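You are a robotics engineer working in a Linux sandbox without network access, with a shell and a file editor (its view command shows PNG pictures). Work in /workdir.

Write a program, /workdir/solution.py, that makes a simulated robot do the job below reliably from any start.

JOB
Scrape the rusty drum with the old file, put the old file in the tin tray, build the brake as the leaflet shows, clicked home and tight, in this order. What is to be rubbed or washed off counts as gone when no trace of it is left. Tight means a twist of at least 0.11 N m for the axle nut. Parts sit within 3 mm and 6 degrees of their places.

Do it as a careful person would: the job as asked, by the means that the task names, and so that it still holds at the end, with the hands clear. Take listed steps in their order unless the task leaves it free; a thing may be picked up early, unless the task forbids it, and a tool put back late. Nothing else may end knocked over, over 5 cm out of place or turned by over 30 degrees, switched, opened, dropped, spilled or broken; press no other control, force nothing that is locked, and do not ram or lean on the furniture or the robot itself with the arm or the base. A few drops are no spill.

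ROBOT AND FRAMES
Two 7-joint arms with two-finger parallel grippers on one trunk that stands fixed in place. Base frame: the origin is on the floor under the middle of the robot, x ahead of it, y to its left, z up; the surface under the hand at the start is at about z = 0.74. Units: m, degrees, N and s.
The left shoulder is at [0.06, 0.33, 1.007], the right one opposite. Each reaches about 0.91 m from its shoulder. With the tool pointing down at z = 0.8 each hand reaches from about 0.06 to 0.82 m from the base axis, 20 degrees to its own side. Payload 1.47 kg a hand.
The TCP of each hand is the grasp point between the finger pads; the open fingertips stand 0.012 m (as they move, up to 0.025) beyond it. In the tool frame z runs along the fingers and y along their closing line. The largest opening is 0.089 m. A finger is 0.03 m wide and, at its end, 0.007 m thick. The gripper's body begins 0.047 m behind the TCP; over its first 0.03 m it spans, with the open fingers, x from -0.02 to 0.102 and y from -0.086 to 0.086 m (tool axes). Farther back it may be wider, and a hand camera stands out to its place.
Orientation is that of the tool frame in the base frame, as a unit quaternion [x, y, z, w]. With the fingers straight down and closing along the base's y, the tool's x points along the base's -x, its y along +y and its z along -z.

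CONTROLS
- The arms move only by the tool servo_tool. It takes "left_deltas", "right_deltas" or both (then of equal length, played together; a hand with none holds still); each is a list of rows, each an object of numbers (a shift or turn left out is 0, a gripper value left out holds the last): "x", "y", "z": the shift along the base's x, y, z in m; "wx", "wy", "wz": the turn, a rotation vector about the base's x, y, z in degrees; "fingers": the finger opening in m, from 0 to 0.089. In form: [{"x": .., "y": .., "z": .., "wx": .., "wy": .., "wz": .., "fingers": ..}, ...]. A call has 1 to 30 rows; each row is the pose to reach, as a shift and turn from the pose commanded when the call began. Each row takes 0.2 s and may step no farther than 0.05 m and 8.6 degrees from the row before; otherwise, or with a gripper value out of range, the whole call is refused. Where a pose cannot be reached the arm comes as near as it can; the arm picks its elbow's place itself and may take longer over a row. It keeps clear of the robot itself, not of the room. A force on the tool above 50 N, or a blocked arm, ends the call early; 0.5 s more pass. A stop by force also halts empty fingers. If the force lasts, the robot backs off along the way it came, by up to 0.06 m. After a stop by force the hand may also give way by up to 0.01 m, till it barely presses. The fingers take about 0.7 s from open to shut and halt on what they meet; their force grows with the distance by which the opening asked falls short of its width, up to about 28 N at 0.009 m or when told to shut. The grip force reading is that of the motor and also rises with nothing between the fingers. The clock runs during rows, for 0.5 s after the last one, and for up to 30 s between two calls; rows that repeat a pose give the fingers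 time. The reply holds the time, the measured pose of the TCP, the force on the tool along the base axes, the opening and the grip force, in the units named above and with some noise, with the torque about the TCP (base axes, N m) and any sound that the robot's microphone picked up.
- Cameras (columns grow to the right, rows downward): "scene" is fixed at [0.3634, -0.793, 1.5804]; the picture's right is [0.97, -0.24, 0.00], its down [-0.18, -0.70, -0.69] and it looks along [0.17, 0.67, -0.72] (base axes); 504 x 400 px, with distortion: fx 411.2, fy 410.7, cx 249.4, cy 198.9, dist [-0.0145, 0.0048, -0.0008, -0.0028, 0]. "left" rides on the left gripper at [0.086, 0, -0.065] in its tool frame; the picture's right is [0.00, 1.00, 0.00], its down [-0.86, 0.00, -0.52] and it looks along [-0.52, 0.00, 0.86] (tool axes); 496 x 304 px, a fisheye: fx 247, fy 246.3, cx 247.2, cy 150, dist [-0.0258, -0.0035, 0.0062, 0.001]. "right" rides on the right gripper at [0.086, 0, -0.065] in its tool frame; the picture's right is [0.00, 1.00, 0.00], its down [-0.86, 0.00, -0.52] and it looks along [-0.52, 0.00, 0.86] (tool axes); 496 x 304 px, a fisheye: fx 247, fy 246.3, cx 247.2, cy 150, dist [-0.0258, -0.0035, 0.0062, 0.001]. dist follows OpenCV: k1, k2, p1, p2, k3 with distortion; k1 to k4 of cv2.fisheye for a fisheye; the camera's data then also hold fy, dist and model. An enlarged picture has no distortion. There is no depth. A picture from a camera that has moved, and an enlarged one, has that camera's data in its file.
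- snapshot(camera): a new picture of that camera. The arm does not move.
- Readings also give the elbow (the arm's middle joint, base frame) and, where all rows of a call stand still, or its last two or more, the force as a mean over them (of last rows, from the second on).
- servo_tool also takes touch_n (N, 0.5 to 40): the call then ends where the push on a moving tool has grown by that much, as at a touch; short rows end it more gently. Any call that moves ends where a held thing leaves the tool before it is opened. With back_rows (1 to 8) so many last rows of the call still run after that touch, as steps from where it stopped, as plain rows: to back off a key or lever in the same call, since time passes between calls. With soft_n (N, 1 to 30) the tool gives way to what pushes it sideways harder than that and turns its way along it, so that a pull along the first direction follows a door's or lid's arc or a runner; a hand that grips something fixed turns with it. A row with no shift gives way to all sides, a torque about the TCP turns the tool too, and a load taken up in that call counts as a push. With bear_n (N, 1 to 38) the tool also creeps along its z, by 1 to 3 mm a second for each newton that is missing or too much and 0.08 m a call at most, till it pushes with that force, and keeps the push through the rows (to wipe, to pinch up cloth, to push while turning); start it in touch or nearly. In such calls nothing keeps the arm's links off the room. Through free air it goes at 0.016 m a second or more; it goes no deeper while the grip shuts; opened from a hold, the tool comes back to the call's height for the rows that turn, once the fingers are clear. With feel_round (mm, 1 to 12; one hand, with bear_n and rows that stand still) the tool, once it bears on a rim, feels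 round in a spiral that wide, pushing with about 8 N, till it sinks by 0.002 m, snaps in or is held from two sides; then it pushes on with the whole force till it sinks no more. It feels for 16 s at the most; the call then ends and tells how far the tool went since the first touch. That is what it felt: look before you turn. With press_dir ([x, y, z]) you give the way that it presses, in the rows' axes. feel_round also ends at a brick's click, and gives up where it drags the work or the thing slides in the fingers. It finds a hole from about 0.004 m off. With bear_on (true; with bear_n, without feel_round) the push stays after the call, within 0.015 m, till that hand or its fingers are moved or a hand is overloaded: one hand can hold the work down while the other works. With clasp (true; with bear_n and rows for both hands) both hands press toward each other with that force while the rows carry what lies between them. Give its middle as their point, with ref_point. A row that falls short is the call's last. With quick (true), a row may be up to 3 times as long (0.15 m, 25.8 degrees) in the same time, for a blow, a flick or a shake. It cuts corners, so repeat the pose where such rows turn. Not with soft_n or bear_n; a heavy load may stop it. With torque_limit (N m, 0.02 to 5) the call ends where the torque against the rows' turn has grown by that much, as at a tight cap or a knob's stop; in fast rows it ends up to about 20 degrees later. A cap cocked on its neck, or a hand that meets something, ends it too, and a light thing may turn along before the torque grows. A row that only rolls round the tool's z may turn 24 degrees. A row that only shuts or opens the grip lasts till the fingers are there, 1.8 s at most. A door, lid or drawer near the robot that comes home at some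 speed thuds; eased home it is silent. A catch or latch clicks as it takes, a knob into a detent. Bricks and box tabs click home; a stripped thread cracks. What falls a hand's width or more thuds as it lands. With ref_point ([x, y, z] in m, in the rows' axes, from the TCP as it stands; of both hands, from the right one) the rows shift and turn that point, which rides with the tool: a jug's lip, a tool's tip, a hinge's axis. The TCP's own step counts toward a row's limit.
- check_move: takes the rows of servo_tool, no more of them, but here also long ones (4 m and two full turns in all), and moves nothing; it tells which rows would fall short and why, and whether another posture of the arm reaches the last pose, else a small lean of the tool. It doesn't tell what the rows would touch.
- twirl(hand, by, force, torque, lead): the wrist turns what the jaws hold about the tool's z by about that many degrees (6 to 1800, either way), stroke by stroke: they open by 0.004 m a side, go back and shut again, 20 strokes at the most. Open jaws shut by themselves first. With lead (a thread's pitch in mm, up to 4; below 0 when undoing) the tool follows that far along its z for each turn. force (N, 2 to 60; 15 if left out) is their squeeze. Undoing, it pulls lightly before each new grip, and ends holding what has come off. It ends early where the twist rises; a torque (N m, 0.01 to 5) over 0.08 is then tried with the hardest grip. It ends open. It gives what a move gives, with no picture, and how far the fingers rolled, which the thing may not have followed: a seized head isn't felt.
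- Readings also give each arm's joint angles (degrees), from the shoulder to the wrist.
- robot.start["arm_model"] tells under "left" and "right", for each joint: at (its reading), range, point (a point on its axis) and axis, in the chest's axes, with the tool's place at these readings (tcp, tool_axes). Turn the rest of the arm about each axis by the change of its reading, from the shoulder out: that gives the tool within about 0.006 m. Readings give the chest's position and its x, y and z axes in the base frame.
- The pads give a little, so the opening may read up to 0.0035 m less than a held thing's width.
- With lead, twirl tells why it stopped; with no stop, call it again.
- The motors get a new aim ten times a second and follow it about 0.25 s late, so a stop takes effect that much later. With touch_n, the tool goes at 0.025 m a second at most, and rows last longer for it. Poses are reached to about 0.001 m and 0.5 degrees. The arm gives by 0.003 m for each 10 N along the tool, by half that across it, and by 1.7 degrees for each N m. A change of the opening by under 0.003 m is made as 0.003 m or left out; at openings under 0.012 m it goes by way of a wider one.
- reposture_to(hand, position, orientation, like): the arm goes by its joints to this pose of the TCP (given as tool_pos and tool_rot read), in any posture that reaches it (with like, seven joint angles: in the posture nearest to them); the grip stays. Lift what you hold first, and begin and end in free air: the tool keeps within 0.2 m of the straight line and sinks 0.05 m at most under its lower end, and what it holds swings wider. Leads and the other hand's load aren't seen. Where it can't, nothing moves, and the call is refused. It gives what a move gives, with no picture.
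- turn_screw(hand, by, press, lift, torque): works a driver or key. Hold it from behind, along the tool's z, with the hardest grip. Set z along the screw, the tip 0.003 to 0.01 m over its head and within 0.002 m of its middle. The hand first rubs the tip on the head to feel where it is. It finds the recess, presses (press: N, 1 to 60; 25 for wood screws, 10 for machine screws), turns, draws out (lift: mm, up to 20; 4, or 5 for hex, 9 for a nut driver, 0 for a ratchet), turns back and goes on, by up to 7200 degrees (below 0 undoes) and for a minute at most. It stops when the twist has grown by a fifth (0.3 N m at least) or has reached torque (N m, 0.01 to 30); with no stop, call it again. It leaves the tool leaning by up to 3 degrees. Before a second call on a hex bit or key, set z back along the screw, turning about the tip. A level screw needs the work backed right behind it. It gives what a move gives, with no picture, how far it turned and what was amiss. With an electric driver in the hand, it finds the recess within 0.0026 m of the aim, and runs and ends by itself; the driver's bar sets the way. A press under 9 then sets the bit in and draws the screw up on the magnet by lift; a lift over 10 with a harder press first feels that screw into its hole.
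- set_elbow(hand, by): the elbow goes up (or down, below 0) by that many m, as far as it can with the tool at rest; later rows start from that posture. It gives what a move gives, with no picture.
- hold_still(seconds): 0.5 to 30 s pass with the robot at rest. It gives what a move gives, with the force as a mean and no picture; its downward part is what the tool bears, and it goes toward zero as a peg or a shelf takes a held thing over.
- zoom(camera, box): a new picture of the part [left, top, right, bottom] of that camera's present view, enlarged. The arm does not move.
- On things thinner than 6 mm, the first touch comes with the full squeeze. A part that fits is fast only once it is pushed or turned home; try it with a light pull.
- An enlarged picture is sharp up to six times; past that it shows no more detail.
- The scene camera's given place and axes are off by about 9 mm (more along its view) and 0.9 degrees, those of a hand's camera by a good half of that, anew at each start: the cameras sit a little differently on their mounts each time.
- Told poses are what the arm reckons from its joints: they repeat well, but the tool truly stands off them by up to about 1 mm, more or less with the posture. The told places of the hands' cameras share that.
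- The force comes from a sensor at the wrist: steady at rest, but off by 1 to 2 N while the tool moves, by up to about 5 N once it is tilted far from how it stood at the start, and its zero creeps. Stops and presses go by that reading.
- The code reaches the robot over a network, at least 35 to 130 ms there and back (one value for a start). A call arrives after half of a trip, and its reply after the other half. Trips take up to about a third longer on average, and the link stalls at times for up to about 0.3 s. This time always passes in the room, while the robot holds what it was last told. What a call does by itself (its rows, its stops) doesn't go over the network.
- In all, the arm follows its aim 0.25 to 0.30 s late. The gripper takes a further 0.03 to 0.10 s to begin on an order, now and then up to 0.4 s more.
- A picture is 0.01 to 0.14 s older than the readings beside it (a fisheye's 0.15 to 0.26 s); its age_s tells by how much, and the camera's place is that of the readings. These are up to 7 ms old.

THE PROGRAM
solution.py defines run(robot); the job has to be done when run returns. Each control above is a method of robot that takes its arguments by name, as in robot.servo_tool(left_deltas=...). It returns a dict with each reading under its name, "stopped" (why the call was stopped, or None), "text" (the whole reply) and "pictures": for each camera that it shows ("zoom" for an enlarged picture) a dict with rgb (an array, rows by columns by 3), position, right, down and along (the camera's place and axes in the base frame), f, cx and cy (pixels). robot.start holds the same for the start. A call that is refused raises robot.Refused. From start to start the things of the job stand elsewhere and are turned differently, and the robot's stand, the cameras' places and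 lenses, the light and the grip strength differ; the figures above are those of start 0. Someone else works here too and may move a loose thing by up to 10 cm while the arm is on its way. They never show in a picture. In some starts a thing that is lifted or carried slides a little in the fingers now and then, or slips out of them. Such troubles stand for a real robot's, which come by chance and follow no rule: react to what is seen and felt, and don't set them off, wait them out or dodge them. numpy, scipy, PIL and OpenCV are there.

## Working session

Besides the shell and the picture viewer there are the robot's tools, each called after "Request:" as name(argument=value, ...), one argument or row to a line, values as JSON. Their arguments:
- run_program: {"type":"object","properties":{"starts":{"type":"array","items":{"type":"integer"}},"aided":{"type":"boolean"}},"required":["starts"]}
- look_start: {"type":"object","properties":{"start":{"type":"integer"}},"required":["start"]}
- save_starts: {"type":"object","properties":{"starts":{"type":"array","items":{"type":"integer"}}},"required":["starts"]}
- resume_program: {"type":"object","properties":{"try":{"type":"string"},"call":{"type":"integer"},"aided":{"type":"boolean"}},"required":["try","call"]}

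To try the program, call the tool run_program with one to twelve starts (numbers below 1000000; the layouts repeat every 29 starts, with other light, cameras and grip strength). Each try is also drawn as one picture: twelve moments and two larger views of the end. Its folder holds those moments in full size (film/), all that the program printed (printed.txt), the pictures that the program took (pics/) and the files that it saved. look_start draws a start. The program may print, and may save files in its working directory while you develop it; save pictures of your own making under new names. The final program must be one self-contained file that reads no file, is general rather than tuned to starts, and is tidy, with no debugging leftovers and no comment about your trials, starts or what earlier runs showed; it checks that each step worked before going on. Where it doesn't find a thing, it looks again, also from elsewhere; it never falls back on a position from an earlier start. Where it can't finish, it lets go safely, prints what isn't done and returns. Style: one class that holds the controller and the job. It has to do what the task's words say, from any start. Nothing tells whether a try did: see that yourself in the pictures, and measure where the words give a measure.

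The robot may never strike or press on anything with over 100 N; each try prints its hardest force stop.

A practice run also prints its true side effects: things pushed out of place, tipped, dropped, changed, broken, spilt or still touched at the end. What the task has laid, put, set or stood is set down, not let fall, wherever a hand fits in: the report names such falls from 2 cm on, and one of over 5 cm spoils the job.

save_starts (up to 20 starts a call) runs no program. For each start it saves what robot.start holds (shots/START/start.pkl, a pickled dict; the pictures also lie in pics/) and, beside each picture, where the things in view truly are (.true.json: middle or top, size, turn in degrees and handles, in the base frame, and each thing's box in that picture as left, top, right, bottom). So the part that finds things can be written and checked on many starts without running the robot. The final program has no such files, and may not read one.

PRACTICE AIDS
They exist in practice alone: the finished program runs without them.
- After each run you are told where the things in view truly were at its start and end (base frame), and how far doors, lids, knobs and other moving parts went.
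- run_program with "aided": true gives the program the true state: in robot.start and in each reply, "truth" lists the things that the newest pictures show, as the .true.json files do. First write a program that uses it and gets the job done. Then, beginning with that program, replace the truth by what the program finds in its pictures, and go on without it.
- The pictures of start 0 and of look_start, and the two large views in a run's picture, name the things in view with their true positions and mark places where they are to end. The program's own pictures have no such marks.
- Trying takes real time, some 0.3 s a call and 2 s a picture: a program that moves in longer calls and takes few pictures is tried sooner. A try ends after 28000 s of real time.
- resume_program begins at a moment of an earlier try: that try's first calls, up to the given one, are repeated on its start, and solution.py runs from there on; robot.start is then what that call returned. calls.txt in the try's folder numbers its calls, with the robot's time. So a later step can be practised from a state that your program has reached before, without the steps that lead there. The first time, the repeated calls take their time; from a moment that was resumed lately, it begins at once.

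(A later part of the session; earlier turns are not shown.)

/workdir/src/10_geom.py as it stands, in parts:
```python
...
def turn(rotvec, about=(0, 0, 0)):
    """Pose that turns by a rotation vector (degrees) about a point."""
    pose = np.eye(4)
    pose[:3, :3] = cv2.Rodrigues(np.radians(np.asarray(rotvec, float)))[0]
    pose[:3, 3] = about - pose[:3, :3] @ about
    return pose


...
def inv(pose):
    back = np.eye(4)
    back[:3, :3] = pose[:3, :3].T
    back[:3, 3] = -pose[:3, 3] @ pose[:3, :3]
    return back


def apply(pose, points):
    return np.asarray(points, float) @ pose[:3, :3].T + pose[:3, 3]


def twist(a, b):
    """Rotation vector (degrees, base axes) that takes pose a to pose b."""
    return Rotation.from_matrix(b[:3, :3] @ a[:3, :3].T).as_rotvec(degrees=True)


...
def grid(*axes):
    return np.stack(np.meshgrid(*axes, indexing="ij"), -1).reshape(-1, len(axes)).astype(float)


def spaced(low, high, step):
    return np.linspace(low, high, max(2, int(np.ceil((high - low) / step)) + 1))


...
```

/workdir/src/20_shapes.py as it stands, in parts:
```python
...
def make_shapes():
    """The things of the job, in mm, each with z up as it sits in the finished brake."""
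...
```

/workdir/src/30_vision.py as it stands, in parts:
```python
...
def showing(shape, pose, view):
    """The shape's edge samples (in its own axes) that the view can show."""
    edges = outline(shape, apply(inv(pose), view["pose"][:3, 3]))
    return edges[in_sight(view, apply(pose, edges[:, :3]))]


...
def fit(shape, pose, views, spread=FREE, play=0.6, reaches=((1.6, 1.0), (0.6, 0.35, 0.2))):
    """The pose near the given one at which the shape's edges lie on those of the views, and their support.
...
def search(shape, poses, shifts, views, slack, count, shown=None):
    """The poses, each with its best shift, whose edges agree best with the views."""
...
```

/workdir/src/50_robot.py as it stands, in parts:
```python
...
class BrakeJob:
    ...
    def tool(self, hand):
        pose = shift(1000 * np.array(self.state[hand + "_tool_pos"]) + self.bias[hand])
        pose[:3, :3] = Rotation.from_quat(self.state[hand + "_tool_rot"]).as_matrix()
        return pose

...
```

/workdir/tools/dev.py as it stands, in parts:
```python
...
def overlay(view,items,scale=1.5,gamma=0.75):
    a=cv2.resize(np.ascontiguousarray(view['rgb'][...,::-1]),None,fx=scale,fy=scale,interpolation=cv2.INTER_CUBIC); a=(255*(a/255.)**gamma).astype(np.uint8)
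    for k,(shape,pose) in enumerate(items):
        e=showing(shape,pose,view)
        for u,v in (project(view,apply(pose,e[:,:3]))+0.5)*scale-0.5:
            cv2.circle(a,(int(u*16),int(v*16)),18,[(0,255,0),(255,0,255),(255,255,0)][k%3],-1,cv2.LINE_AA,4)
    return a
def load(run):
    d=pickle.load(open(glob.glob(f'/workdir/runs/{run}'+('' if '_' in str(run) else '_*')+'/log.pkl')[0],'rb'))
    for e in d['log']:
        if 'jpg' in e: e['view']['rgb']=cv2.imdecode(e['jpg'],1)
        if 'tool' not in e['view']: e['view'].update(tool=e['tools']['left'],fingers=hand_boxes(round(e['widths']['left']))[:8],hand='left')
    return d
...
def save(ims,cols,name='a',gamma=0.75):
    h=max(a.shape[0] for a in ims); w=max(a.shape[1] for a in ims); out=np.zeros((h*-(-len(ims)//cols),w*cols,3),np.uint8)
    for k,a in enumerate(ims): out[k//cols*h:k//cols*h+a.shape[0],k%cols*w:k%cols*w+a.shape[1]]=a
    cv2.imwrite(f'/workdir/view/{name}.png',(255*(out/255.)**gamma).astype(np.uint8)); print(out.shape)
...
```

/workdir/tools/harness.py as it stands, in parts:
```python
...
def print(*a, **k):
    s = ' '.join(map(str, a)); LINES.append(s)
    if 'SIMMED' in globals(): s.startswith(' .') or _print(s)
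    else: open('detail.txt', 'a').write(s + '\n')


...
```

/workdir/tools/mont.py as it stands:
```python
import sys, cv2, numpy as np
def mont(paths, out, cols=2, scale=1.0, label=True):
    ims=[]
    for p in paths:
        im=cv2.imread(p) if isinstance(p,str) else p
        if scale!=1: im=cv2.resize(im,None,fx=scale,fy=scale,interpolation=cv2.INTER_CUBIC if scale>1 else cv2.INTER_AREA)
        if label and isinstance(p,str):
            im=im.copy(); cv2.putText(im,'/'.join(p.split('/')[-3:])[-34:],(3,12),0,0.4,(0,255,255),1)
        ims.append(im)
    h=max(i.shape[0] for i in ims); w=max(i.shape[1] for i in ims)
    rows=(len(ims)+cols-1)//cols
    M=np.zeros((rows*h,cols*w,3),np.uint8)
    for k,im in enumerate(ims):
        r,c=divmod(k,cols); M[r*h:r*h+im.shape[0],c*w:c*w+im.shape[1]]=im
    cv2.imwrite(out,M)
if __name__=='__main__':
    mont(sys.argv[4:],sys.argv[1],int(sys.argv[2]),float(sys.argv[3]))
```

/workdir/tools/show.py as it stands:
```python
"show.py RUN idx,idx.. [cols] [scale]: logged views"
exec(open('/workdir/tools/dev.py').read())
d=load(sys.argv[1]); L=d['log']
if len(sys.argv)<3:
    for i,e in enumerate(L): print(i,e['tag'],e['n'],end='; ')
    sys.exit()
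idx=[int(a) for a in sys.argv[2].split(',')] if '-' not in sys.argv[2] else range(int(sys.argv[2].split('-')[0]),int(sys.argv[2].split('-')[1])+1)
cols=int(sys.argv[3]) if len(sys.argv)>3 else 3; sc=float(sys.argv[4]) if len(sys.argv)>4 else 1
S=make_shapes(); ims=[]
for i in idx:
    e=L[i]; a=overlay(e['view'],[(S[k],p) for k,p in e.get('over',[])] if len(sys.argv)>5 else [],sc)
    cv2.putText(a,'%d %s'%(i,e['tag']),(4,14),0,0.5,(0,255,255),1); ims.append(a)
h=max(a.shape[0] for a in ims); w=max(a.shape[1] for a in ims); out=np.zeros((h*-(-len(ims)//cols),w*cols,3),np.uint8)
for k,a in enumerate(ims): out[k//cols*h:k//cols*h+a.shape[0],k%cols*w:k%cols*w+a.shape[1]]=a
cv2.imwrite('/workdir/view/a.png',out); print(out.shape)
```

View /workdir/view/a.png

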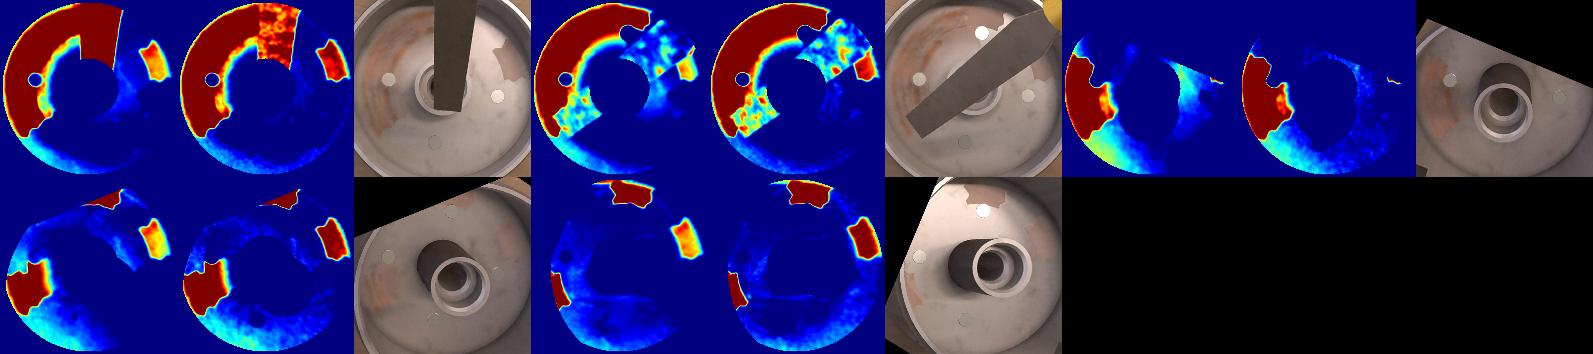

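```bash
cd /workdir; awk '/CHECKPOINT 13bearing/{p=1} p' runs/040_start12/detail.txt | grep -v 'posture off' | cut -c1-175 | head -48; for s in 10 14 15 16 18; do awk '/CHECKPOINT 13bearing/{p=1} /CHECKPOINT 15/{p=0} p' runs/040_start$s/detail.txt | grep -v '^ \.\|posture off' | grep 'picked\|touch\|press\|held' | cut -c1-130; echo; done
```

```text
== CHECKPOINT 13bearing call 894 t1545
 .#895 t1562 servo l [511.2 -28.2 879.6] F [ 0.3 -0.8  1.8] M [14  4  1] w49.1 g0 n1 
 .#896 t1563 servo l [511.1 -27.8 955.6] F [ 0.5 -1.   1.3] M [17  7  1] w49.1 g0 n3 
 .#897 t1566 repos l [721.4 313.3 954.6] F [ 0.4 -0.8  2. ] M [13 20  7] w49.1 g0 n0 
 .#898 t1568 servo l [720.6 316.2 790. ] F [ 0.1 -0.8  1.6] M [15 14  9] w49.1 g0 n7 
   [124] glance bearing [-0.  -0.3  0.1] [-0.  0. -0.] q 0.93
 .#901 t1570 servo l [721.4 314.3 788.9] F [ 0.1 -0.9  1.8] M [16 13  8] w49.1 g0 n2 
 .#902 t1572 servo l [721.4 314.3 789.1] F [ 0.3 -0.6  1.8] M [12 16  6] w49.1 g0 n2 
 .#903 t1572 servo l [720.4 313.8 790.2] F [ 0.  -0.9  2.1] M [15 15  8] w49.1 g0 n2 
 .#904 t1574 servo l [721.5 314.3 769.9] F [ 0.3 -0.6  1.8] M [12 17  6] w49.1 g0 n2 {'touch_n': 4}
 .#905 t1575 servo l [721.4 314.3 770. ] F [ 0.  -0.7  2. ] M [14 14  6] w39.8 g28 n1 
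 .#906 t1576 servo l [721.2 314.2 799.5] F [ 0.1 -0.5  1.2] M [10 16  5] w39.8 g28 n2 
#906 t1576 picked bearing lean 30 left [721.2 314.2 799.5] F [ 0.1 -0.5  1.2] w 39.8
 .#907 t1578 servo l [721.2 314.2 990.8] F [ 0.  -0.7  1.4] M [13 15  6] w39.8 g28 n6 
 .#908 t1581 repos l [508.   44.3 990.6] F [ 0.4 -0.7  1.3] M [19 17  4] w39.8 g28 n0 
 .#909 t1583 servo l [505.5  41.8 935.2] F [ 0.3 -0.9  1. ] M [20 14  5] w39.8 g28 n3 
   [125] held bearing [-0.2  0.1  0.6] [ 0.  -0.5  0. ] q 0.92
 .#912 t1585 servo l [505.9  44.1 927.2] F [ 0.3 -0.9  0.9] M [20 14  6] w39.8 g28 n2 
 .#913 t1586 servo l [506.2  42.9 928.5] F [ 0.4 -0.7  1.5] M [19 18  4] w39.8 g28 n2 
 .#914 t1587 servo l [506.3  43.  926.9] F [ 0.  -0.8  1.3] M [21 13  7] w39.8 g28 n2 
 .#916 t1590 servo l [506.8  43.2 901.4] F [ 1.3 -1.7  1.1] M [17 14  5] w39.8 g28 n3 {'touch_n': 3}
#916 t1590   touch left off [ 0.5 -0.2 59.7] [ 0.1 -0.3  0.2] F [ 1.3 -1.7  1.1] w 39.8
 .#917 t1592 servo l [506.6  43.3 901.3] F [ 2.6 -2.1  4.4] M [16  7  4] w39.8 g28 n8 {'bear_n': 6}
#917 t1592   press 6  left off [ 0.3 -0.1 59.6] [-0.  -0.6  0.3] F [ 2.6 -2.1  4.4] w 39.8
   #918 servo: the left tool went since the first touch: [-0.0011, 0.0001, -0.0071] | stopped in row 2 (left hand): it sank and bears again, or is held from two sides
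 .#918 t1604 servo l [505.3  43.4 894.2] F [ 1.2 -1.1  2.9] M [18 10 -6] w39.8 g28 n2 {'bear_n': 10, 'feel_round': 2}
#918 t1604   press 10 {'feel_round': 2} left off [-1.   0.  52.5] [ 0.1 -1.3  0.2] F [ 1.2 -1.1  2.9] w 39.8
   #919 servo: the left tool went since the first touch: [-0.0004, 0.0002, -0.0003] | stopped in row 2 (left hand): it sank and bears again, or is held from two sides
 .#919 t1609 servo l [504.8  43.6 893.9] F [ 0.1 -0.8  2.9] M [14 12 11] w39.8 g28 n2 {'bear_n': 10, 'feel_round': 3.5}
#919 t1609   press 10 {'feel_round': 3.5} left off [-1.5  0.2 52.2] [-0.7 -2.5  0.8] F [ 0.1 -0.8  2.9] w 39.8
#919 t1609   unloaded left off [-1.5  0.2 52.2] [-0.7 -2.5  0.8] F [ 0.1 -0.8  2.9] w 39.8
   #920 servo: stopped in row 3 (left hand): the held thing left the tool
 .#920 t1610 servo l [504.   43.6 937.9] F [ 0.4 -0.2  2. ] M [13 19  1] w0.0 g22 n3 
Looking again: a thing slipped out of the fingers
 .#922 t1613 servo l [504.   43.7 937.8] F [ 0.2 -0.7  2.1] M [19 17  5] w12.9 g0 n1 
 .#923 t1615 servo r [ 339.1 -479.2 1066.3] F [0.4 0.3 0.3] M [-8  2 -1] w30.0 g0 n1 
 .#924 t1616 servo l [504.   43.7 937.8] F [ 0.5 -0.6  2.2] M [19 22  3] w88.9 g0 n1 
 .#925 t1618 repos l [ 335.6  194.4 1079.4] F [-0.1 -0.6  2. ] M [17 12  6] w88.9 g0 n0 
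 .#928 t1621 repos l [ 493.8  115.  1061. ] F [-0.3 -0.5  2.1] M [11 -3  2] w88.9 g0 n0 
 .#931 t1624 repos l [ 418.1  479.5 1081.8] F [ 0.1 -0.6  2.4] M [16 11  4] w88.9 g0 n0 
 .#934 t1627 repos l [ 294.6  577.9 1059.1] F [ 0.1 -0.6  1.8] M [13 19  6] w88.9 g0 n0 
 .#937 t1631 repos l [ 622.3  493.9 1078.8] F [ 0.2 -0.8  2. ] M [ 9 17  8] w88.9 g0 n0 
 .#940 t1633 repos l [ 654.   385.1 1059.5] F [-0.7 -0.8  2. ] M [6 3 5] w88.9 g0 n0 
 .#943 t1636 repos l [ 620.2  247.1 1079.3] F [ 0.  -0.8  1.8] M [16 13  7] w88.9 g0 n0 
 .#946 t1639 repos l [ 698.7  116.3 1059.7] F [-0.1 -0.8  2. ] M [3 8 4] w88.9 g0 n0 
 .#949 t1644 repos l [ 340.4  479.7 1066.7] F [ 0.  -0.6  2.2] M [11  1  1] w88.9 g0 n0 
 .#950 t1645 servo r [ 339.3 -479.2 1066.4] F [0.5 0.3 0.6] M [-6  2  0] w88.9 g0 n1 
 .#951 t1648 repos r [ 590.1 -261.6 1081.5] F [ 1.  -0.3  0.1] M [ 4 10 -3] w88.9 g0 n0 
#1026 t1798 picked bearing lean 30 left [602.8 332.3 812.5] F [ 0.4  0.7 -0.6] w 39.1
   [154] held bearing [-0.2  0.1  0.3] [ 0.1 -0.6  0.1] q 0.91
#1036 t1812   touch left off [ 0.6 -0.5 59.4] [ 0.  -0.1  0.1] F [ 1.4 -0.1 -0.7] w 39.1
#1037 t1814   press 6  left off [ 0.3 -0.3 59.3] [-0.3 -0.6  0.1] F [ 2.2 -0.5  5.1] w 39.1
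   #1038 servo: the left tool went since the first touch: [-0.0021, 0.0009, -0.0062] | stopped in row 2 (left hand): it sank and b
#1038 t1820   press 10 {'feel_round': 2} left off [-1.8  0.7 53. ] [-0.1 -0.8 -0.2] F [1.1 0.8 0.5] w 38.9
   #1039 servo: the left tool went since the first touch: [-0.0006, 0.0009, -0.0537] | stopped in row 2 (left hand): it sank and b
#1039 t1828   press 10 {'feel_round': 3.5} left off [-2.6  1.4 -0.7] [-2.8 -4.2 -0.4] F [-0.3  1.2  1.4] w 38.9
#1055 t1847 picked spacer lean 0 left [430.5 279.7 813. ] F [ 1.2 -0.3  0.4] w 23.5
   [157] held spacer [ 0.1  0.2 -0.4] [ 0.1  0.2 -0. ] q 0.83
#1065 t1862   touch left off [ 0.1 -0.3 -0.1] [ 0.  -0.2 -0. ] F [ 1.  -0.3  1.6] w 23.5
#1066 t1864   press 6  left off [-0.  -0.2 -0.1] [-0.1 -0.3 -0. ] F [ 0.6 -0.2  6.2] w 23.5

#869 t1547 picked bearing lean 30 left [568.3 399.2 811.8] F [-0.1 -0.4 -0.4] w 38.9
   [118] held bearing [-0.5  0.   0.3] [ 0.1 -0.8  0.1] q 0.88
#879 t1561   touch left off [ 0.3 -0.1 59.4] [-0.1 -0.1  0.1] F [ 0.2 -0.5  0.3] w 38.9
#880 t1564   press 6  left off [ 0.2 -0.1 59.3] [-0.2 -0.3  0.1] F [-0.2 -0.5  5.2] w 38.9
   #881 servo: the left tool went since the first touch: [-0.0011, 0.0005, -0.0102] | stopped in row 2 (left hand): it sank and be
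#881 t1578   press 10 {'feel_round': 2} left off [-1.   0.4 49.1] [-0.1 -0.9  1.2] F [ 0.6 -0.4  1.6] w 38.9
   #882 servo: the left tool went since the first touch: [-0.0031, -0.0002, -0.0495] | stopped in row 2 (left hand): it sank and b
#882 t1592   press 10 {'feel_round': 3.5} left off [-4.1  0.1 -0.4] [-0.8 -9.   4.2] F [ 0.8 -0.7  0.7] w 38.3
#898 t1612 picked spacer lean 0 left [696.9 504.7 800.6] F [ 0.2 -0.7 -1. ] w 23.8
   [121] held spacer [-0.   0.2 -0.8] [0.1 0.1 0. ] q 0.9
#908 t1627   touch left off [-0.4  0.2 -0.3] [ 0.1 -0.  -0.1] F [ 0.2 -0.3  0.4] w 23.8
#909 t1629   press 6  left off [-0.6  0.4 -0.3] [-0.1 -0.1 -0.1] F [-0.5  0.   5.7] w 23.8

#967 t1675 picked bearing lean 30 right [693.1 118.8 800.1] F [ 0.5  0.4 -0.3] w 40.0
   [140] held bearing [-0.6  0.4  0.5] [-0.1 -1.  -0.1] q 0.88
#976 t1687   touch right off [ 0.   0.2 58.4] [ 0.1 -0.2  0. ] F [ 1.1  0.9 -1.6] w 38.9
#977 t1690   press 6  right off [-0.2  0.1 58.3] [ 0.3 -0.6  0. ] F [-2.1 -1.1  6.2] w 38.9
   #978 servo: the right tool went since the first touch: [-0.0009, -0.0008, -0.0097] | stopped in row 2 (right hand): it sank and
#978 t1706   press 10 {'feel_round': 2} right off [-0.8 -0.5 48.5] [ 1.2 -1.9 -0.4] F [ 0.2  0.5 -0.6] w 38.9
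   #979 servo: the right tool went since the first touch: [-0.0015, 0.0004, -0.0489] | stopped in row 2 (right hand): it sank and 
#979 t1723   press 10 {'feel_round': 3.5} right off [-2.5 -0.6 -0.5] [ 1.3 -6.6 -4.5] F [-0.1  0.8  1.5] w 38.5
#996 t1744 picked spacer lean 0 left [459.8 264.5 812.4] F [-0.5  0.9 -1.8] w 23.7
   [143] held spacer [ 0.4 -0.1  0.3] [-0.2 -0.1 -0. ] q 0.88
#1006 t1760   touch left off [ 0.3 -0.  -0.2] [ 0.   0.1 -0.1] F [-0.9  0.9 -0.4] w 23.7
#1007 t1762   press 6  left off [ 0.2 -0.  -0.2] [-0.1 -0.2 -0.2] F [-1.7  2.8  6.1] w 23.7

#977 t1862 picked bearing lean 30 left [677.2 224.3 811.5] F [-1.   1.4  0.1] w 39.1
   [133] held bearing [-0.6 -0.   0.5] [-0.  -0.6 -0. ] q 0.9
#987 t1876   touch left off [ 0.6 -0.4  0.6] [ 0.  0. -0.] F [-0.7  1.5  0.8] w 39.1
#988 t1879   press 6  left off [ 0.5 -0.5  0.6] [ 0.  -0.4  0. ] F [-1.2  2.7  6.1] w 39.1
#1007 t1903 picked spacer lean 10 left [629.8 410.7 798.8] F [-0.7  0.6 -0.3] w 23.6
   [136] held spacer [-0.  -0.2  0.2] [ 0.  -0.1 -0. ] q 0.82
#1017 t1917   touch left off [ 0.1 -0.1  0. ] [0.1 0.  0.2] F [-0.5  0.6  1.1] w 23.6
#1018 t1919   press 6  left off [ 0.2 -0.3  0. ] [-0.  -0.2  0.3] F [-1.   1.5  6.3] w 23.6

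#965 t1625 picked bearing lean 30 right [522.4 101.6 800.2] F [-0.3 -0.4 -0.7] w 40.0
   [139] held bearing [-0.8  0.5 -0.2] [-0.  -0.6 -0. ] q 0.89
#975 t1639   touch right off [0.3 0.  0.2] [-0.   0.3 -0.2] F [-0.8 -1.1  0.3] w 40.0
#976 t1641   press 6  right off [ 0.3 -0.1  0.1] [ 0.3  0.1 -0.2] F [-1.7 -1.2  5.8] w 40.0
#996 t1666 picked spacer lean 0 left [719.1 391.  800.4] F [ 0.9  0.4 -0.2] w 23.7
   [142] held spacer [ 0.4  0.2 -0.5] [-0.  -0.1  0. ] q 0.91
#1006 t1680   touch left off [0.2 0.  0. ] [ 0.2 -0.2 -0. ] F [0.6 0.7 0.9] w 23.7
#1007 t1682   press 6  left off [ 0.3 -0.1  0. ] [-0.1 -0.2 -0.1] F [0.  0.9 5.4] w 23.7
```

```bash
cd /workdir; awk '/CHECKPOINT 5shoe/{p=1} p' runs/040_start5/detail.txt | grep -v '^ \.\|posture off' | cut -c1-150 | head -60; grep -n 'shoe' -A12 src/20_shapes.py | sed -n 1,40p | cut -c1-170
```

```text
== CHECKPOINT 5shoe call 551 t1070
   [94] glance shoe [ 0.2  0.1 -0.1] [-0.   0.  -0.4] q 0.63
#563 t1093 picked shoe lean 0 right [364.5 144.1 812.9] F [ 0.8  0.5 -1.2] w 7.2
   #564 servo: stopped in row 4 (right hand): the held thing left the tool
Looking again: a thing slipped out of the fingers
   [107] examine shoe False [388.4 111.1 754.4] tilt 0
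   [109] examine shoe False [ 476.5 -500.6  754.4] tilt 0
   [111] examine shoe False [ 348.1 -377.1  754.4] tilt 0
   [113] examine shoe False [ 338.5 -495.1  754.4] tilt 0
   [127] examine shoe False [388.4 113.1 754.4] tilt 0
   [129] examine shoe False [ 356.1 -377.   754.4] tilt 0
   [131] examine shoe False [ 448.1 -390.7  754.4] tilt 0
   [133] examine shoe False [ 344.4 -483.1  754.4] tilt 0
   [147] examine shoe False [ 476.5 -504.6  754.4] tilt 0
#749 t1378 surveyed
   [151] glance shoe [ 0.2 -0.3 -0. ] [-0.   0.  -0.2] q 0.64
#762 t1401 picked shoe lean 20 right [720.6  37.4 815.5] F [ 1.7  0.  -1.6] w 6.7
   [152] held shoe [-0.6 -0.  -0.3] [-0.  0.  0.] q 0.35
   [153] held shoe [-1.1  0.1  3.2] [0.  7.  0.1] q 0.47
#774 t1416   touch right off [ 0.2  0.  24.1] [-0.1  0.   0.5] F [ 1.4  0.5 -1.1] w 6.1
#775 t1419   press 6  right off [ 0.3  0.  22.4] [-0.  -0.1  0.4] F [3.3 0.4 4. ] w 6.1
   #776 servo: the right tool went since the first touch: [-0.0002, -0.0025, -0.0184] | stopped in row 2 (right hand): it sank and bears again, or is 
#776 t1425   press 10 {'feel_round': 2} right off [-0.  -2.8  3.9] [-1.7 -2.7  1.3] F [ 1.9 -0.4  1.6] w 6.1
   #777 servo: the right tool went since the first touch: [0.0006, -0.0016, -0.0022]
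#777 t1442   press 10 {'feel_round': 3.5} right off [ 0.5 -3.9  1.5] [-2.4 -3.2 -0.9] F [ 0.7 11.5  5.2] w 6.4
#780 t1446   unloaded right off [ 0.6 -4.1  1.9] [-2.4 -2.9 -0.9] F [-0.6  7.9  2.2] w 6.4
   [154] glance shoe [-0.   0.2  0.1] [-0.  -0.   0.1] q 0.27
Looking again: the shoe is not home
#834 t1512 surveyed
   [169] glance shoe [-0.3  0.1  0. ] [-0. -0. -0.] q 0.69
#846 t1538 picked shoe lean 12 left [590.5 -18.6 877.4] F [ 0.4  0.3 -0.7] w 7.2
   [170] held shoe [-0.6 -0.2  0.6] [-0.2 -0.   0.3] q 0.72
#864 t1562 set down left [480.2   2.7 876.8] F [-0.3  1.2  0.5] w 88.3
   [173] glance shoe [ 0.3 -0.2  0. ] [0.  0.  0.1] q 0.74
#875 t1582 picked shoe lean 0 left [494.6  12.5 812.7] F [-0.2  1.4 -1.2] w 7.2
   [174] held shoe [-0.5 -0.  -0.2] [-0.2 -1.   0.2] q 0.68
#885 t1597   touch left off [ 0.3  0.1 -0.3] [ 0.   0.  -0.2] F [ 0.3  1.1 -0.9] w 7.2
#886 t1599   press 6  left off [ 0.4  0.4 -0.5] [-0.4 -0.1 -0.1] F [1.2 0.5 3.5] w 7.2
#889 t1603   unloaded left off [ 0.3  0.3 -0.4] [ 0.   0.  -0.2] F [-0.3  1.1 -0.8] w 7.2
   [175] glance shoe [ 0.4  0.1 -0.4] [-0.3  0.   0.1] q 0.76
== CHECKPOINT 6shoe call 893 t1606
   [178] examine shoe False [392.9  52.  760.8] tilt 90
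Looking again: the shoe is not where it was drawn
   [192] examine shoe False [ 476.5 -500.6  754.4] tilt 0
   [194] examine shoe False [390.4 111.1 754.4] tilt 0
   [196] examine shoe False [ 348.1 -377.1  754.4] tilt 0
   [198] examine shoe False [ 338.5 -495.1  754.4] tilt 0
   [212] examine shoe False [392.4 111.1 754.4] tilt 0
   [214] examine shoe False [ 356.1 -377.   754.4] tilt 0
   [216] examine shoe False [ 448.1 -390.7  754.4] tilt 0
   [218] examine shoe False [ 344.4 -481.1  754.4] tilt 0
   [232] examine shoe False [ 476.5 -498.6  754.4] tilt 0
#1105 t1935 surveyed
   [236] examine shoe False [375.3 125.9 759.9] tilt 90
Looking again: the shoe is not where it was
   [250] examine shoe False [392.4 107.1 754.4] tilt 0
   [252] examine shoe False [ 476.5 -498.6  754.4] tilt 0
   [254] examine shoe False [ 348.1 -385.1  754.4] tilt 0
   [256] examine shoe False [ 338.5 -495.1  754.4] tilt 0
   [270] examine shoe False [390.4 113.1 754.4] tilt 0
160:        shoe=finished(tube(83, 85, 0, 30, 5, span=61), tube(85, 89, 0, 30, 5, span=52, creases=[1, 2]),
161-                      tube(57, 83, 13.2, 16.8, 5, span=61, creases=[0, 3]),
162-                      *(ring((x, y * s, 16.8), r, 1.5) for s in both for x, y, r in ((55, 40, 2.6), (40, 55, 3.5))),
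163-                      ring((69, 0, 16.8), 2.6, 1.5)),
164-        plate=finished(lathe([(0, -4), (101.9, -4), (101.9, 7), (99.3, 7), (99.3, 0), (0, 0)], 9, creases=[1, 2, 3, 4]),
165-                       lathe([(0, 0), (16, 0), (16, 12), (8.4, 12), (8.4, 73.5), (5.9, 76.2), (5.9, 93), (5, 94),
166-                              (0, 94)], 2.5, creases=[1, 2, 5, 7]),
167-                       *(moved(shift(x, y * s, 0), lathe([(0, 0), (r, 0), (r, top - 0.6 * r), (0.43 * r, top), (0, top)],
168-                                                         2.5, creases=[3]))
169-                         for s in both for x, y, r, top in ((0, 69, 2, 37), (-55, 40, 3, 27))),
170-                       blind(block((53, -16, 0), (79, 16, 3.5), 3)), blind(block((-77, -77, -59), (77, 77, -40), 9))),
171-        board=finished(loop(*BOARD[:2] / 2, BOARD[2], 3),
172-                       *(blind(block((x - 4, y - 10, 12), (x + 4, y + 10, 22), 3))
```

```bash
cd /workdir; python3 tools/show.py 040_start5 107,108,149,150,152,153,176,177,178,179,234,235 6 0.6 o; grep -i 'shoe' runs/040_start5/*.txt | grep -v detail.txt | head -5 | cut -c1-300; ls runs/040_start5
```

```text
(596, 1788, 3)
runs/040_start5/printed.txt:Looking again: the shoe is not home
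runs/040_start5/printed.txt:Looking again: the shoe is not where it was drawn
runs/040_start5/printed.txt:Looking again: the shoe is not where it was
runs/040_start5/printed.txt:Looking again: the shoe is not where it was
runs/040_start5/printed.txt:Looking again: not found: shoe
calls.txt
detail.txt
film
film.png
log.pkl
pics
printed.txt
solution.py
```

View /workdir/view/a.png

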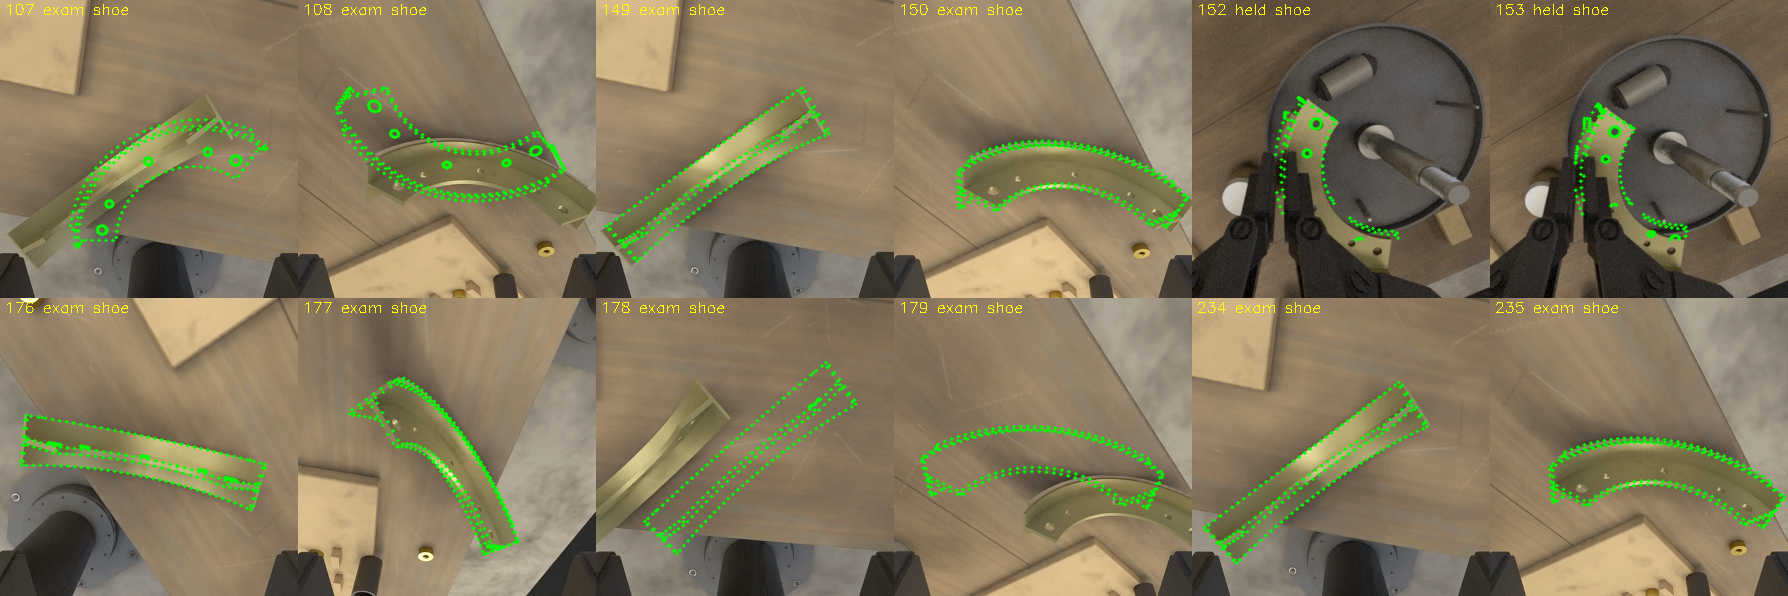

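```bash
cd /workdir; cat > m38.py <<'E'
exec(open('/workdir/tools/dev.py').read())
S=make_shapes(); d=load('040_start5'); L=d['log']; e=L[153]; v=e['view']; tool=v['tool']; sh=S['shoe']
p0=L[152]['over'][0][1]; print('held',inv(tool)@p0)
best=[]
shown=showing(sh,p0,v); t=time.time()
poses=[turn(a*tool[:3,1],tool[:3,3])@turn(c*tool[:3,0],tool[:3,3])@p0@turn(b*Z) for a,b,c in grid(np.arange(-30,31,3),np.arange(-12,13,3),[0])]
sft=grid(spaced(-8,8,1.3),[0],spaced(-8,8,1.3))@tool[:3,:3].T
ims=[]
for p in search(sh,poses,sft,[v],1.3,3,shown):
    q,s=fit(sh,p,[v],(3,3,3,4,4,4),0.01); print(twist(p0,q)@tool[:3,:3],(apply(q@inv(p0),tool[:3,3])-tool[:3,3])@tool[:3,:3],s.mean(),time.time()-t); ims.append(overlay(v,[(sh,q)],1.1))
save(ims,3,gamma=1)
E
python3 m38.py;  awk '/CHECKPOINT 5shoe/{p=1} p' runs/040_start5/detail.txt | grep '^ \.#7[567][0-9] ' | sed -n 9,24p | cut -c1-140
```

```text
held [[-0.4692 -0.8143  0.3416 -8.5424]
 [-0.8665  0.4993 -0.     85.469 ]
 [-0.1705 -0.296  -0.9398 47.6885]
 [ 0.      0.      0.      1.    ]]
[-3.2148 -3.3758  5.355 ] [ 1.6361 -0.8649  6.0267] 0.5905129252627025 0.3157234191894531
[-2.997  -6.2369  4.338 ] [-0.2595 -0.4851  8.8802] 0.6021119453135105 0.34109044075012207
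[-2.688  -0.5968  5.0647] [ 0.4655 -0.8745  5.0353] 0.5948761678550814 0.3630962371826172
(546, 1638, 3)
 .#760 t1399 servo r [720.2  37.5 787.1] F [1.7 0.2 0.7] M [-6 27  9] w16.8 g0 n2 {'touch_n': 4}
 .#761 t1400 servo r [719.9  37.5 787.4] F [1.3 0.1 1.1] M [-6 27  6] w6.7 g28 n1 
 .#762 t1401 servo r [720.3  37.2 816.1] F [ 1.7  0.  -1.6] M [ 4 30  9] w6.7 g28 n2 
 .#763 t1403 servo r [676.7  13.3 990.8] F [ 1.5  0.1 -1. ] M [-1 27  8] w6.7 g28 n6 
 .#764 t1407 repos r [647.4 -31.7 990.2] F [ 1.6  0.5 -0.8] M [-2 22 -6] w6.4 g28 n0 
 .#765 t1408 servo r [647.4 -31.5 885.1] F [ 1.6  0.6 -0.7] M [-4 22 -7] w6.1 g27 n5 
 .#770 t1412 servo r [648.5 -32.5 878.5] F [ 1.2  0.5 -0.9] M [-3 17 -5] w6.1 g27 n2 
 .#771 t1413 servo r [647.1 -31.8 877.1] F [ 1.5  0.4 -0.7] M [-1 22 -6] w6.1 g27 n2 
 .#772 t1414 servo r [647.  -31.9 877.5] F [ 1.5  0.5 -0.8] M [-2 21 -5] w6.1 g28 n2 
 .#774 t1416 servo r [647.7 -31.8 871.8] F [ 1.4  0.5 -1.1] M [-3 18 -6] w6.1 g28 n2 {'touch_n': 3}
 .#775 t1419 servo r [647.8 -31.8 870.1] F [3.3 0.4 4. ] M [-2 28 -1] w6.1 g28 n8 {'bear_n': 6}
 .#776 t1425 servo r [647.5 -34.6 851.6] F [ 1.9 -0.4  1.6] M [-8 33  2] w6.1 g28 n2 {'bear_n': 10, 'feel_round': 2}
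 .#777 t1442 servo r [648.  -35.7 849.2] F [ 0.7 11.5  5.2] M [15 48  5] w6.4 g28 n2 {'bear_n': 10, 'feel_round': 3.5}
 .#778 t1444 servo r [648.1 -35.7 849.1] F [-0.4 10.5  3.6] M [16 40  3] w6.4 g27 n3 
 .#779 t1445 servo r [648.1 -35.9 849.6] F [ 0.4 10.1  2.7] M [13 42 -9] w6.4 g28 n3 
```

View /workdir/view/a.png

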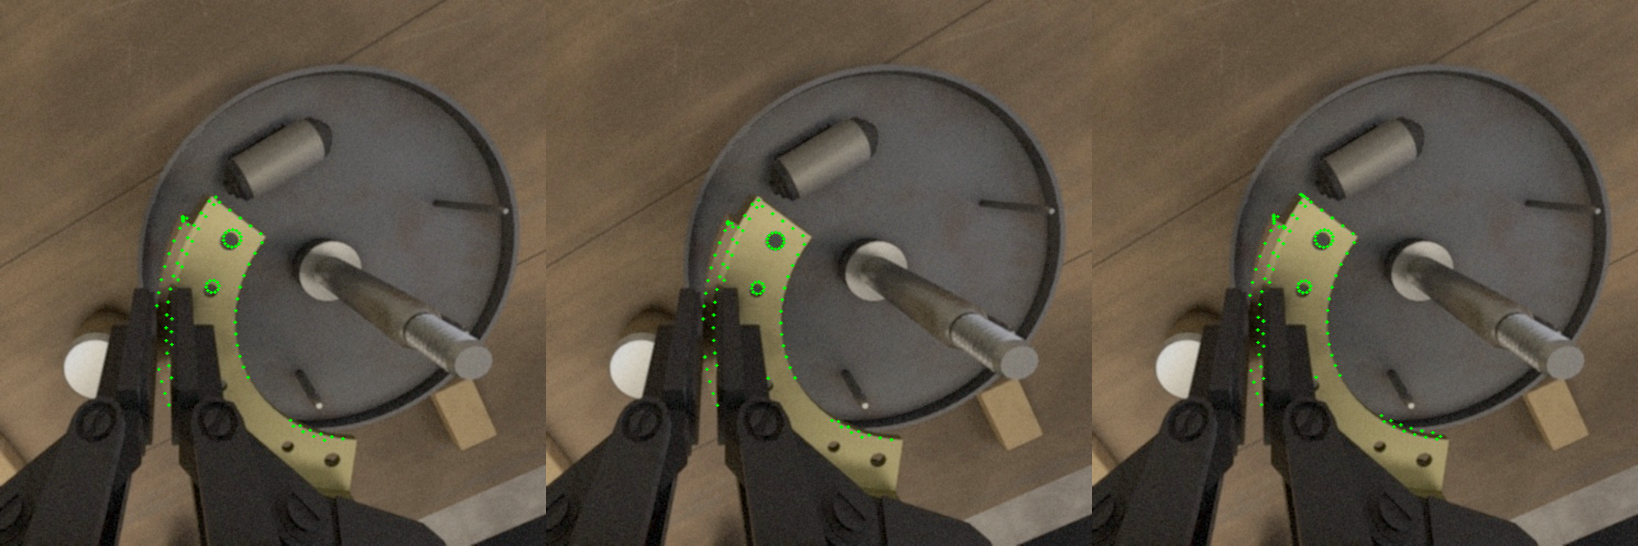

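```bash
cd /workdir; awk '/CHECKPOINT 15/{p=1} /CHECKPOINT 16/{p=0} p' runs/040_start10/detail.txt | grep -v 'posture off\|repos' | cut -c1-140 | grep -v 'n[12] $' | head -44; for s in 12 14 15 16 18 5; do grep ' drum \[' runs/040_start$s/detail.txt | grep -v glance | cut -c10-50 | tr '\n' '|'; echo; done; python3 tools/show.py 040_start10 160,163,165,168 4 0.8 o
```

```text
== CHECKPOINT 15mount_drum call 1073 t1872
   [159] drum [  15.5 -407.1  -59. ] yaw 91.1
   [161] glance drum [ 1.  -0.2 -0.7] [-0.3  0.2 -0. ] q 0.66
 .#1092 t1897 servo r [ 577.4 -517.3  808.7] F [0.2 0.  0.3] M [ 3 -1 -2] w65.5 g0 n2 {'touch_n': 4}
#1093 t1899 grabbed right off [-0.   0.8 -0.6] [-0.3 -0.1 -0. ] F [0.4 0.5 0.4] w 51.9
 .#1094 t1905 servo r [ 563.1 -362.2  808.1] F [-0.1 -4.2 -7.8] M [9 7 3] w50.8 g26 n30 
 .#1095 t1908 servo r [ 560.9 -323.4  808.2] F [-4.4 -6.6  0. ] M [ 78 -31   5] w49.9 g24 n9 
 .#1096 t1909 servo r [ 561.  -323.3  808.2] F [-1.1 -3.8  0. ] M [50 -4  8] w49.9 g24 n3 
 .#1097 t1910 servo r [ 560.9 -323.3  808.2] F [-1.1 -3.3  0. ] M [-24   2 -20] w49.9 g24 n3 
 .#1098 t1912 servo r [ 560.9 -323.3  808.2] F [-1.1 -3.9  0.1] M [57 -2 12] w49.9 g23 n3 
 .#1100 t1914 servo r [ 562.2 -320.8  863.5] F [ 0.4 -0.3 -0.1] M [ 7  3 -2] w66.1 g0 n4 
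   [162] drum [   2.  -214.3  -59. ] yaw 74.0
   [164] glance drum [ 0.9 -0.  -0.6] [-0.2  0.2  0.1] q 0.68
 .#1116 t1932 servo r [ 563.8 -325.4  809.6] F [ 0.1 -0.2  0.2] M [ 4 -2 -2] w66.1 g0 n2 {'touch_n': 4}
#1117 t1934 grabbed right off [-0.9  0.3  0.2] [0.6 0.1 0.1] F [-0.9  2.2  0.3] w 51.9
 .#1118 t1937 servo r [ 561.1 -323.8  809.8] F [-0.1 -3.9  0.2] M [21  2 32] w50.8 g25 n15 
 .#1119 t1938 servo r [ 561.1 -323.7  810. ] F [-0.3 -4.4  0.1] M [-14   3  10] w50.8 g25 n3 
 .#1120 t1940 servo r [ 561.1 -323.7  810.2] F [-1.3 -2.5  0. ] M [-37   4  12] w50.8 g25 n3 
 .#1121 t1941 servo r [ 561.2 -323.7  810.2] F [-1.9 -1.6  0.1] M [-35   5  14] w50.8 g24 n3 
 .#1123 t1943 servo r [ 560.5 -322.1  864.3] F [ 0.2 -0.1  0.1] M [ 5 -1 -2] w65.5 g0 n4 
   [165] drum [  -2.1 -214.   -59. ] yaw 77.4
   [167] glance drum [ 0.7  0.  -0.6] [-0.1  0.2 -0. ] q 0.66
 .#1139 t1961 servo r [ 560.5 -324.6  810.4] F [ 0.1 -0.3 -0.1] M [ 6 -1 -1] w65.5 g0 n2 {'touch_n': 4}
#1140 t1963 grabbed right off [-0.2  0.3  0.7] [-0.1 -0.2  0. ] F [2.4 0.  1.6] w 50.5
   #1141 servo: stopped in row 7 (right hand): the force on the tool passed its limit at 50 N (the readings are from after the stop)
 .#1141 t1965 servo r [ 572.8 -331.5  808.3] F [ 2.6 -1.1  0.8] M [-19  -2 -27] w49.9 g28 n15 
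 .#1143 t1967 servo r [ 572.9 -330.6  863.2] F [ 0.2 -0.2  0. ] M [ 5  0 -1] w66.1 g0 n4 
   [168] drum [   7.1 -221.2  -59. ] yaw 80.3
   [170] glance drum [ 0.8  0.  -0.7] [-0.2  0.4  0. ] q 0.67
 .#1159 t1985 servo r [ 570.5 -331.6  810.3] F [ 0.1 -0.4  0.2] M [ 8  0 -1] w66.1 g0 n2 {'touch_n': 4}
#1160 t1987 grabbed right off [0.6 0.5 0.9] [0.  0.1 0.3] F [2.  2.2 0.3] w 49.9
 .#1161 t1991 servo r [ 562.3 -323.4  808.7] F [ 1.2 -3.   0.2] M [-32   1 -16] w49.9 g27 n17 
 .#1162 t1992 servo r [ 562.  -323.1  809. ] F [ 0.  -3.8  0. ] M [-16  -3 -27] w49.9 g28 n3 
 .#1163 t1993 servo r [ 562.  -322.8  809.5] F [ 0.5 -4.2  0.1] M [48  3 -2] w49.9 g28 n3 
 .#1164 t1995 servo r [ 561.8 -322.7  809.9] F [ 2.5 -1.6  0.1] M [-40  -7 -15] w49.9 g27 n3 
 .#1166 t1997 servo r [ 561.3 -321.7  864.8] F [-0.1 -0.5 -0.1] M [ 9 -3 -1] w66.1 g0 n4 
   [171] drum [  -1.9 -213.2  -59. ] yaw 89.6
   [173] glance drum [ 0.1 -0.2 -0.2] [-0.2  0.1  0.2] q 0.57
 .#1182 t2017 servo r [ 553.3 -381.6  819.3] F [ 0.2 -0.4  0. ] M [8 0 1] w22.9 g0 n2 {'touch_n': 4}
#1183 t2018 grabbed right off [-0.5 -0.3  0.4] [-0.   0.4 -0. ] F [ 0.3 -0.3  0.5] w 9.3
 .#1187 t2024 servo l [ 542.  -236.3  853.6] F [-0.7  1.7  1.3] M [-8  2 -7] w23.5 g0 n4 
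   [174] glance drum [ 0.2  0.3 -0.6] [-0.3 -0.   0.1] q 0.59
 .#1193 t2030 servo l [ 555.7 -260.7  817.6] F [-0.4  1.5  1.2] M [-7  6 -9] w23.5 g0 n2 {'touch_n': 4}
#1194 t2031 grabbed left off [0.2 0.  0.1] [-0.1 -0.4 -0. ] F [-0.1  1.1  1.3] w 9.3
rum [  42.8 -242.9   13. ] yaw -34.5|rum [   7.8 -242.4   13. ] yaw -4.1|rum [  10.5 -240.1   13. ] yaw -1.2|rum [  10.6 -239.8   13.2] yaw -1.3|rum [   8.  -407.5  -59.4] yaw 87.2|
rum [  39.5 -284.3   13. ] yaw -9.2|rum [ -12.9 -239.9   13. ] yaw -2.6|rum [ -12.4 -242.    13.3] yaw -2.5|rum [ -17.7 -406.8  -60.1] yaw 87.4|drum [ -17.7 -406.8  -60.1] yaw 87.3|drum [  -4.2 -214.2  -60.1] yaw 89.8|
rum [  70.7 -285.4   13. ] yaw 12.0|rum [ -22.4 -241.3   13. ] yaw 7.5|rum [ -22.3 -241.4   13.2] yaw 7.4|rum [  -8.8 -335.9   13. ] yaw 7.8|rum [ -20.9 -238.2   13. ] yaw 6.7|drum [   0.7 -403.4  -59.5] yaw 96.1|drum [   0.7 -403.7  -59.5] yaw 96.2|drum [ -39.5 -209.9  -59.5] yaw 89.7|
rum [  61.4 -263.6   13. ] yaw -15.3|rum [   0.4 -240.1   13. ] yaw -2.9|rum [   0.8 -240.9   13.3] yaw -3.0|rum [  -6.4 -405.4  -59.3] yaw 89.1|drum [  -6.6 -405.9  -59.3] yaw 89.0|drum [ -32.9 -214.8  -59.3] yaw 74.4|drum [ -37.6 -210.   -59.3] yaw 78.0|drum [ -36.9 -209.1  -59.3] yaw 89.1|
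rum [   8.2 -257.5   13. ] yaw -37.4|rum [ -23.2 -241.8   13. ] yaw -7.5|rum [ -18.9 -240.4   13. ] yaw -1.3|rum [ -19.5 -240.2   13.2] yaw -1.5|drum [ -22.7 -406.7  -59.8] yaw 87.0|drum [ -22.8 -407.1  -59.8] yaw 86.8|drum [ -35.8 -210.8  -59.8] yaw 75.9|drum [ -39.4 -208.6  -59.8] yaw 84.1|
rum [  29.6 -267.    13. ] yaw 25.2|rum [ -20.5 -241.5   13. ] yaw 5.7|rum [ -20.3 -237.6   13. ] yaw 0.9|rum [ -20.3 -237.1   13.2] yaw 0.9|rum [ -18.6 -404.   -58.5] yaw 90.8|
(397, 1588, 3)
```

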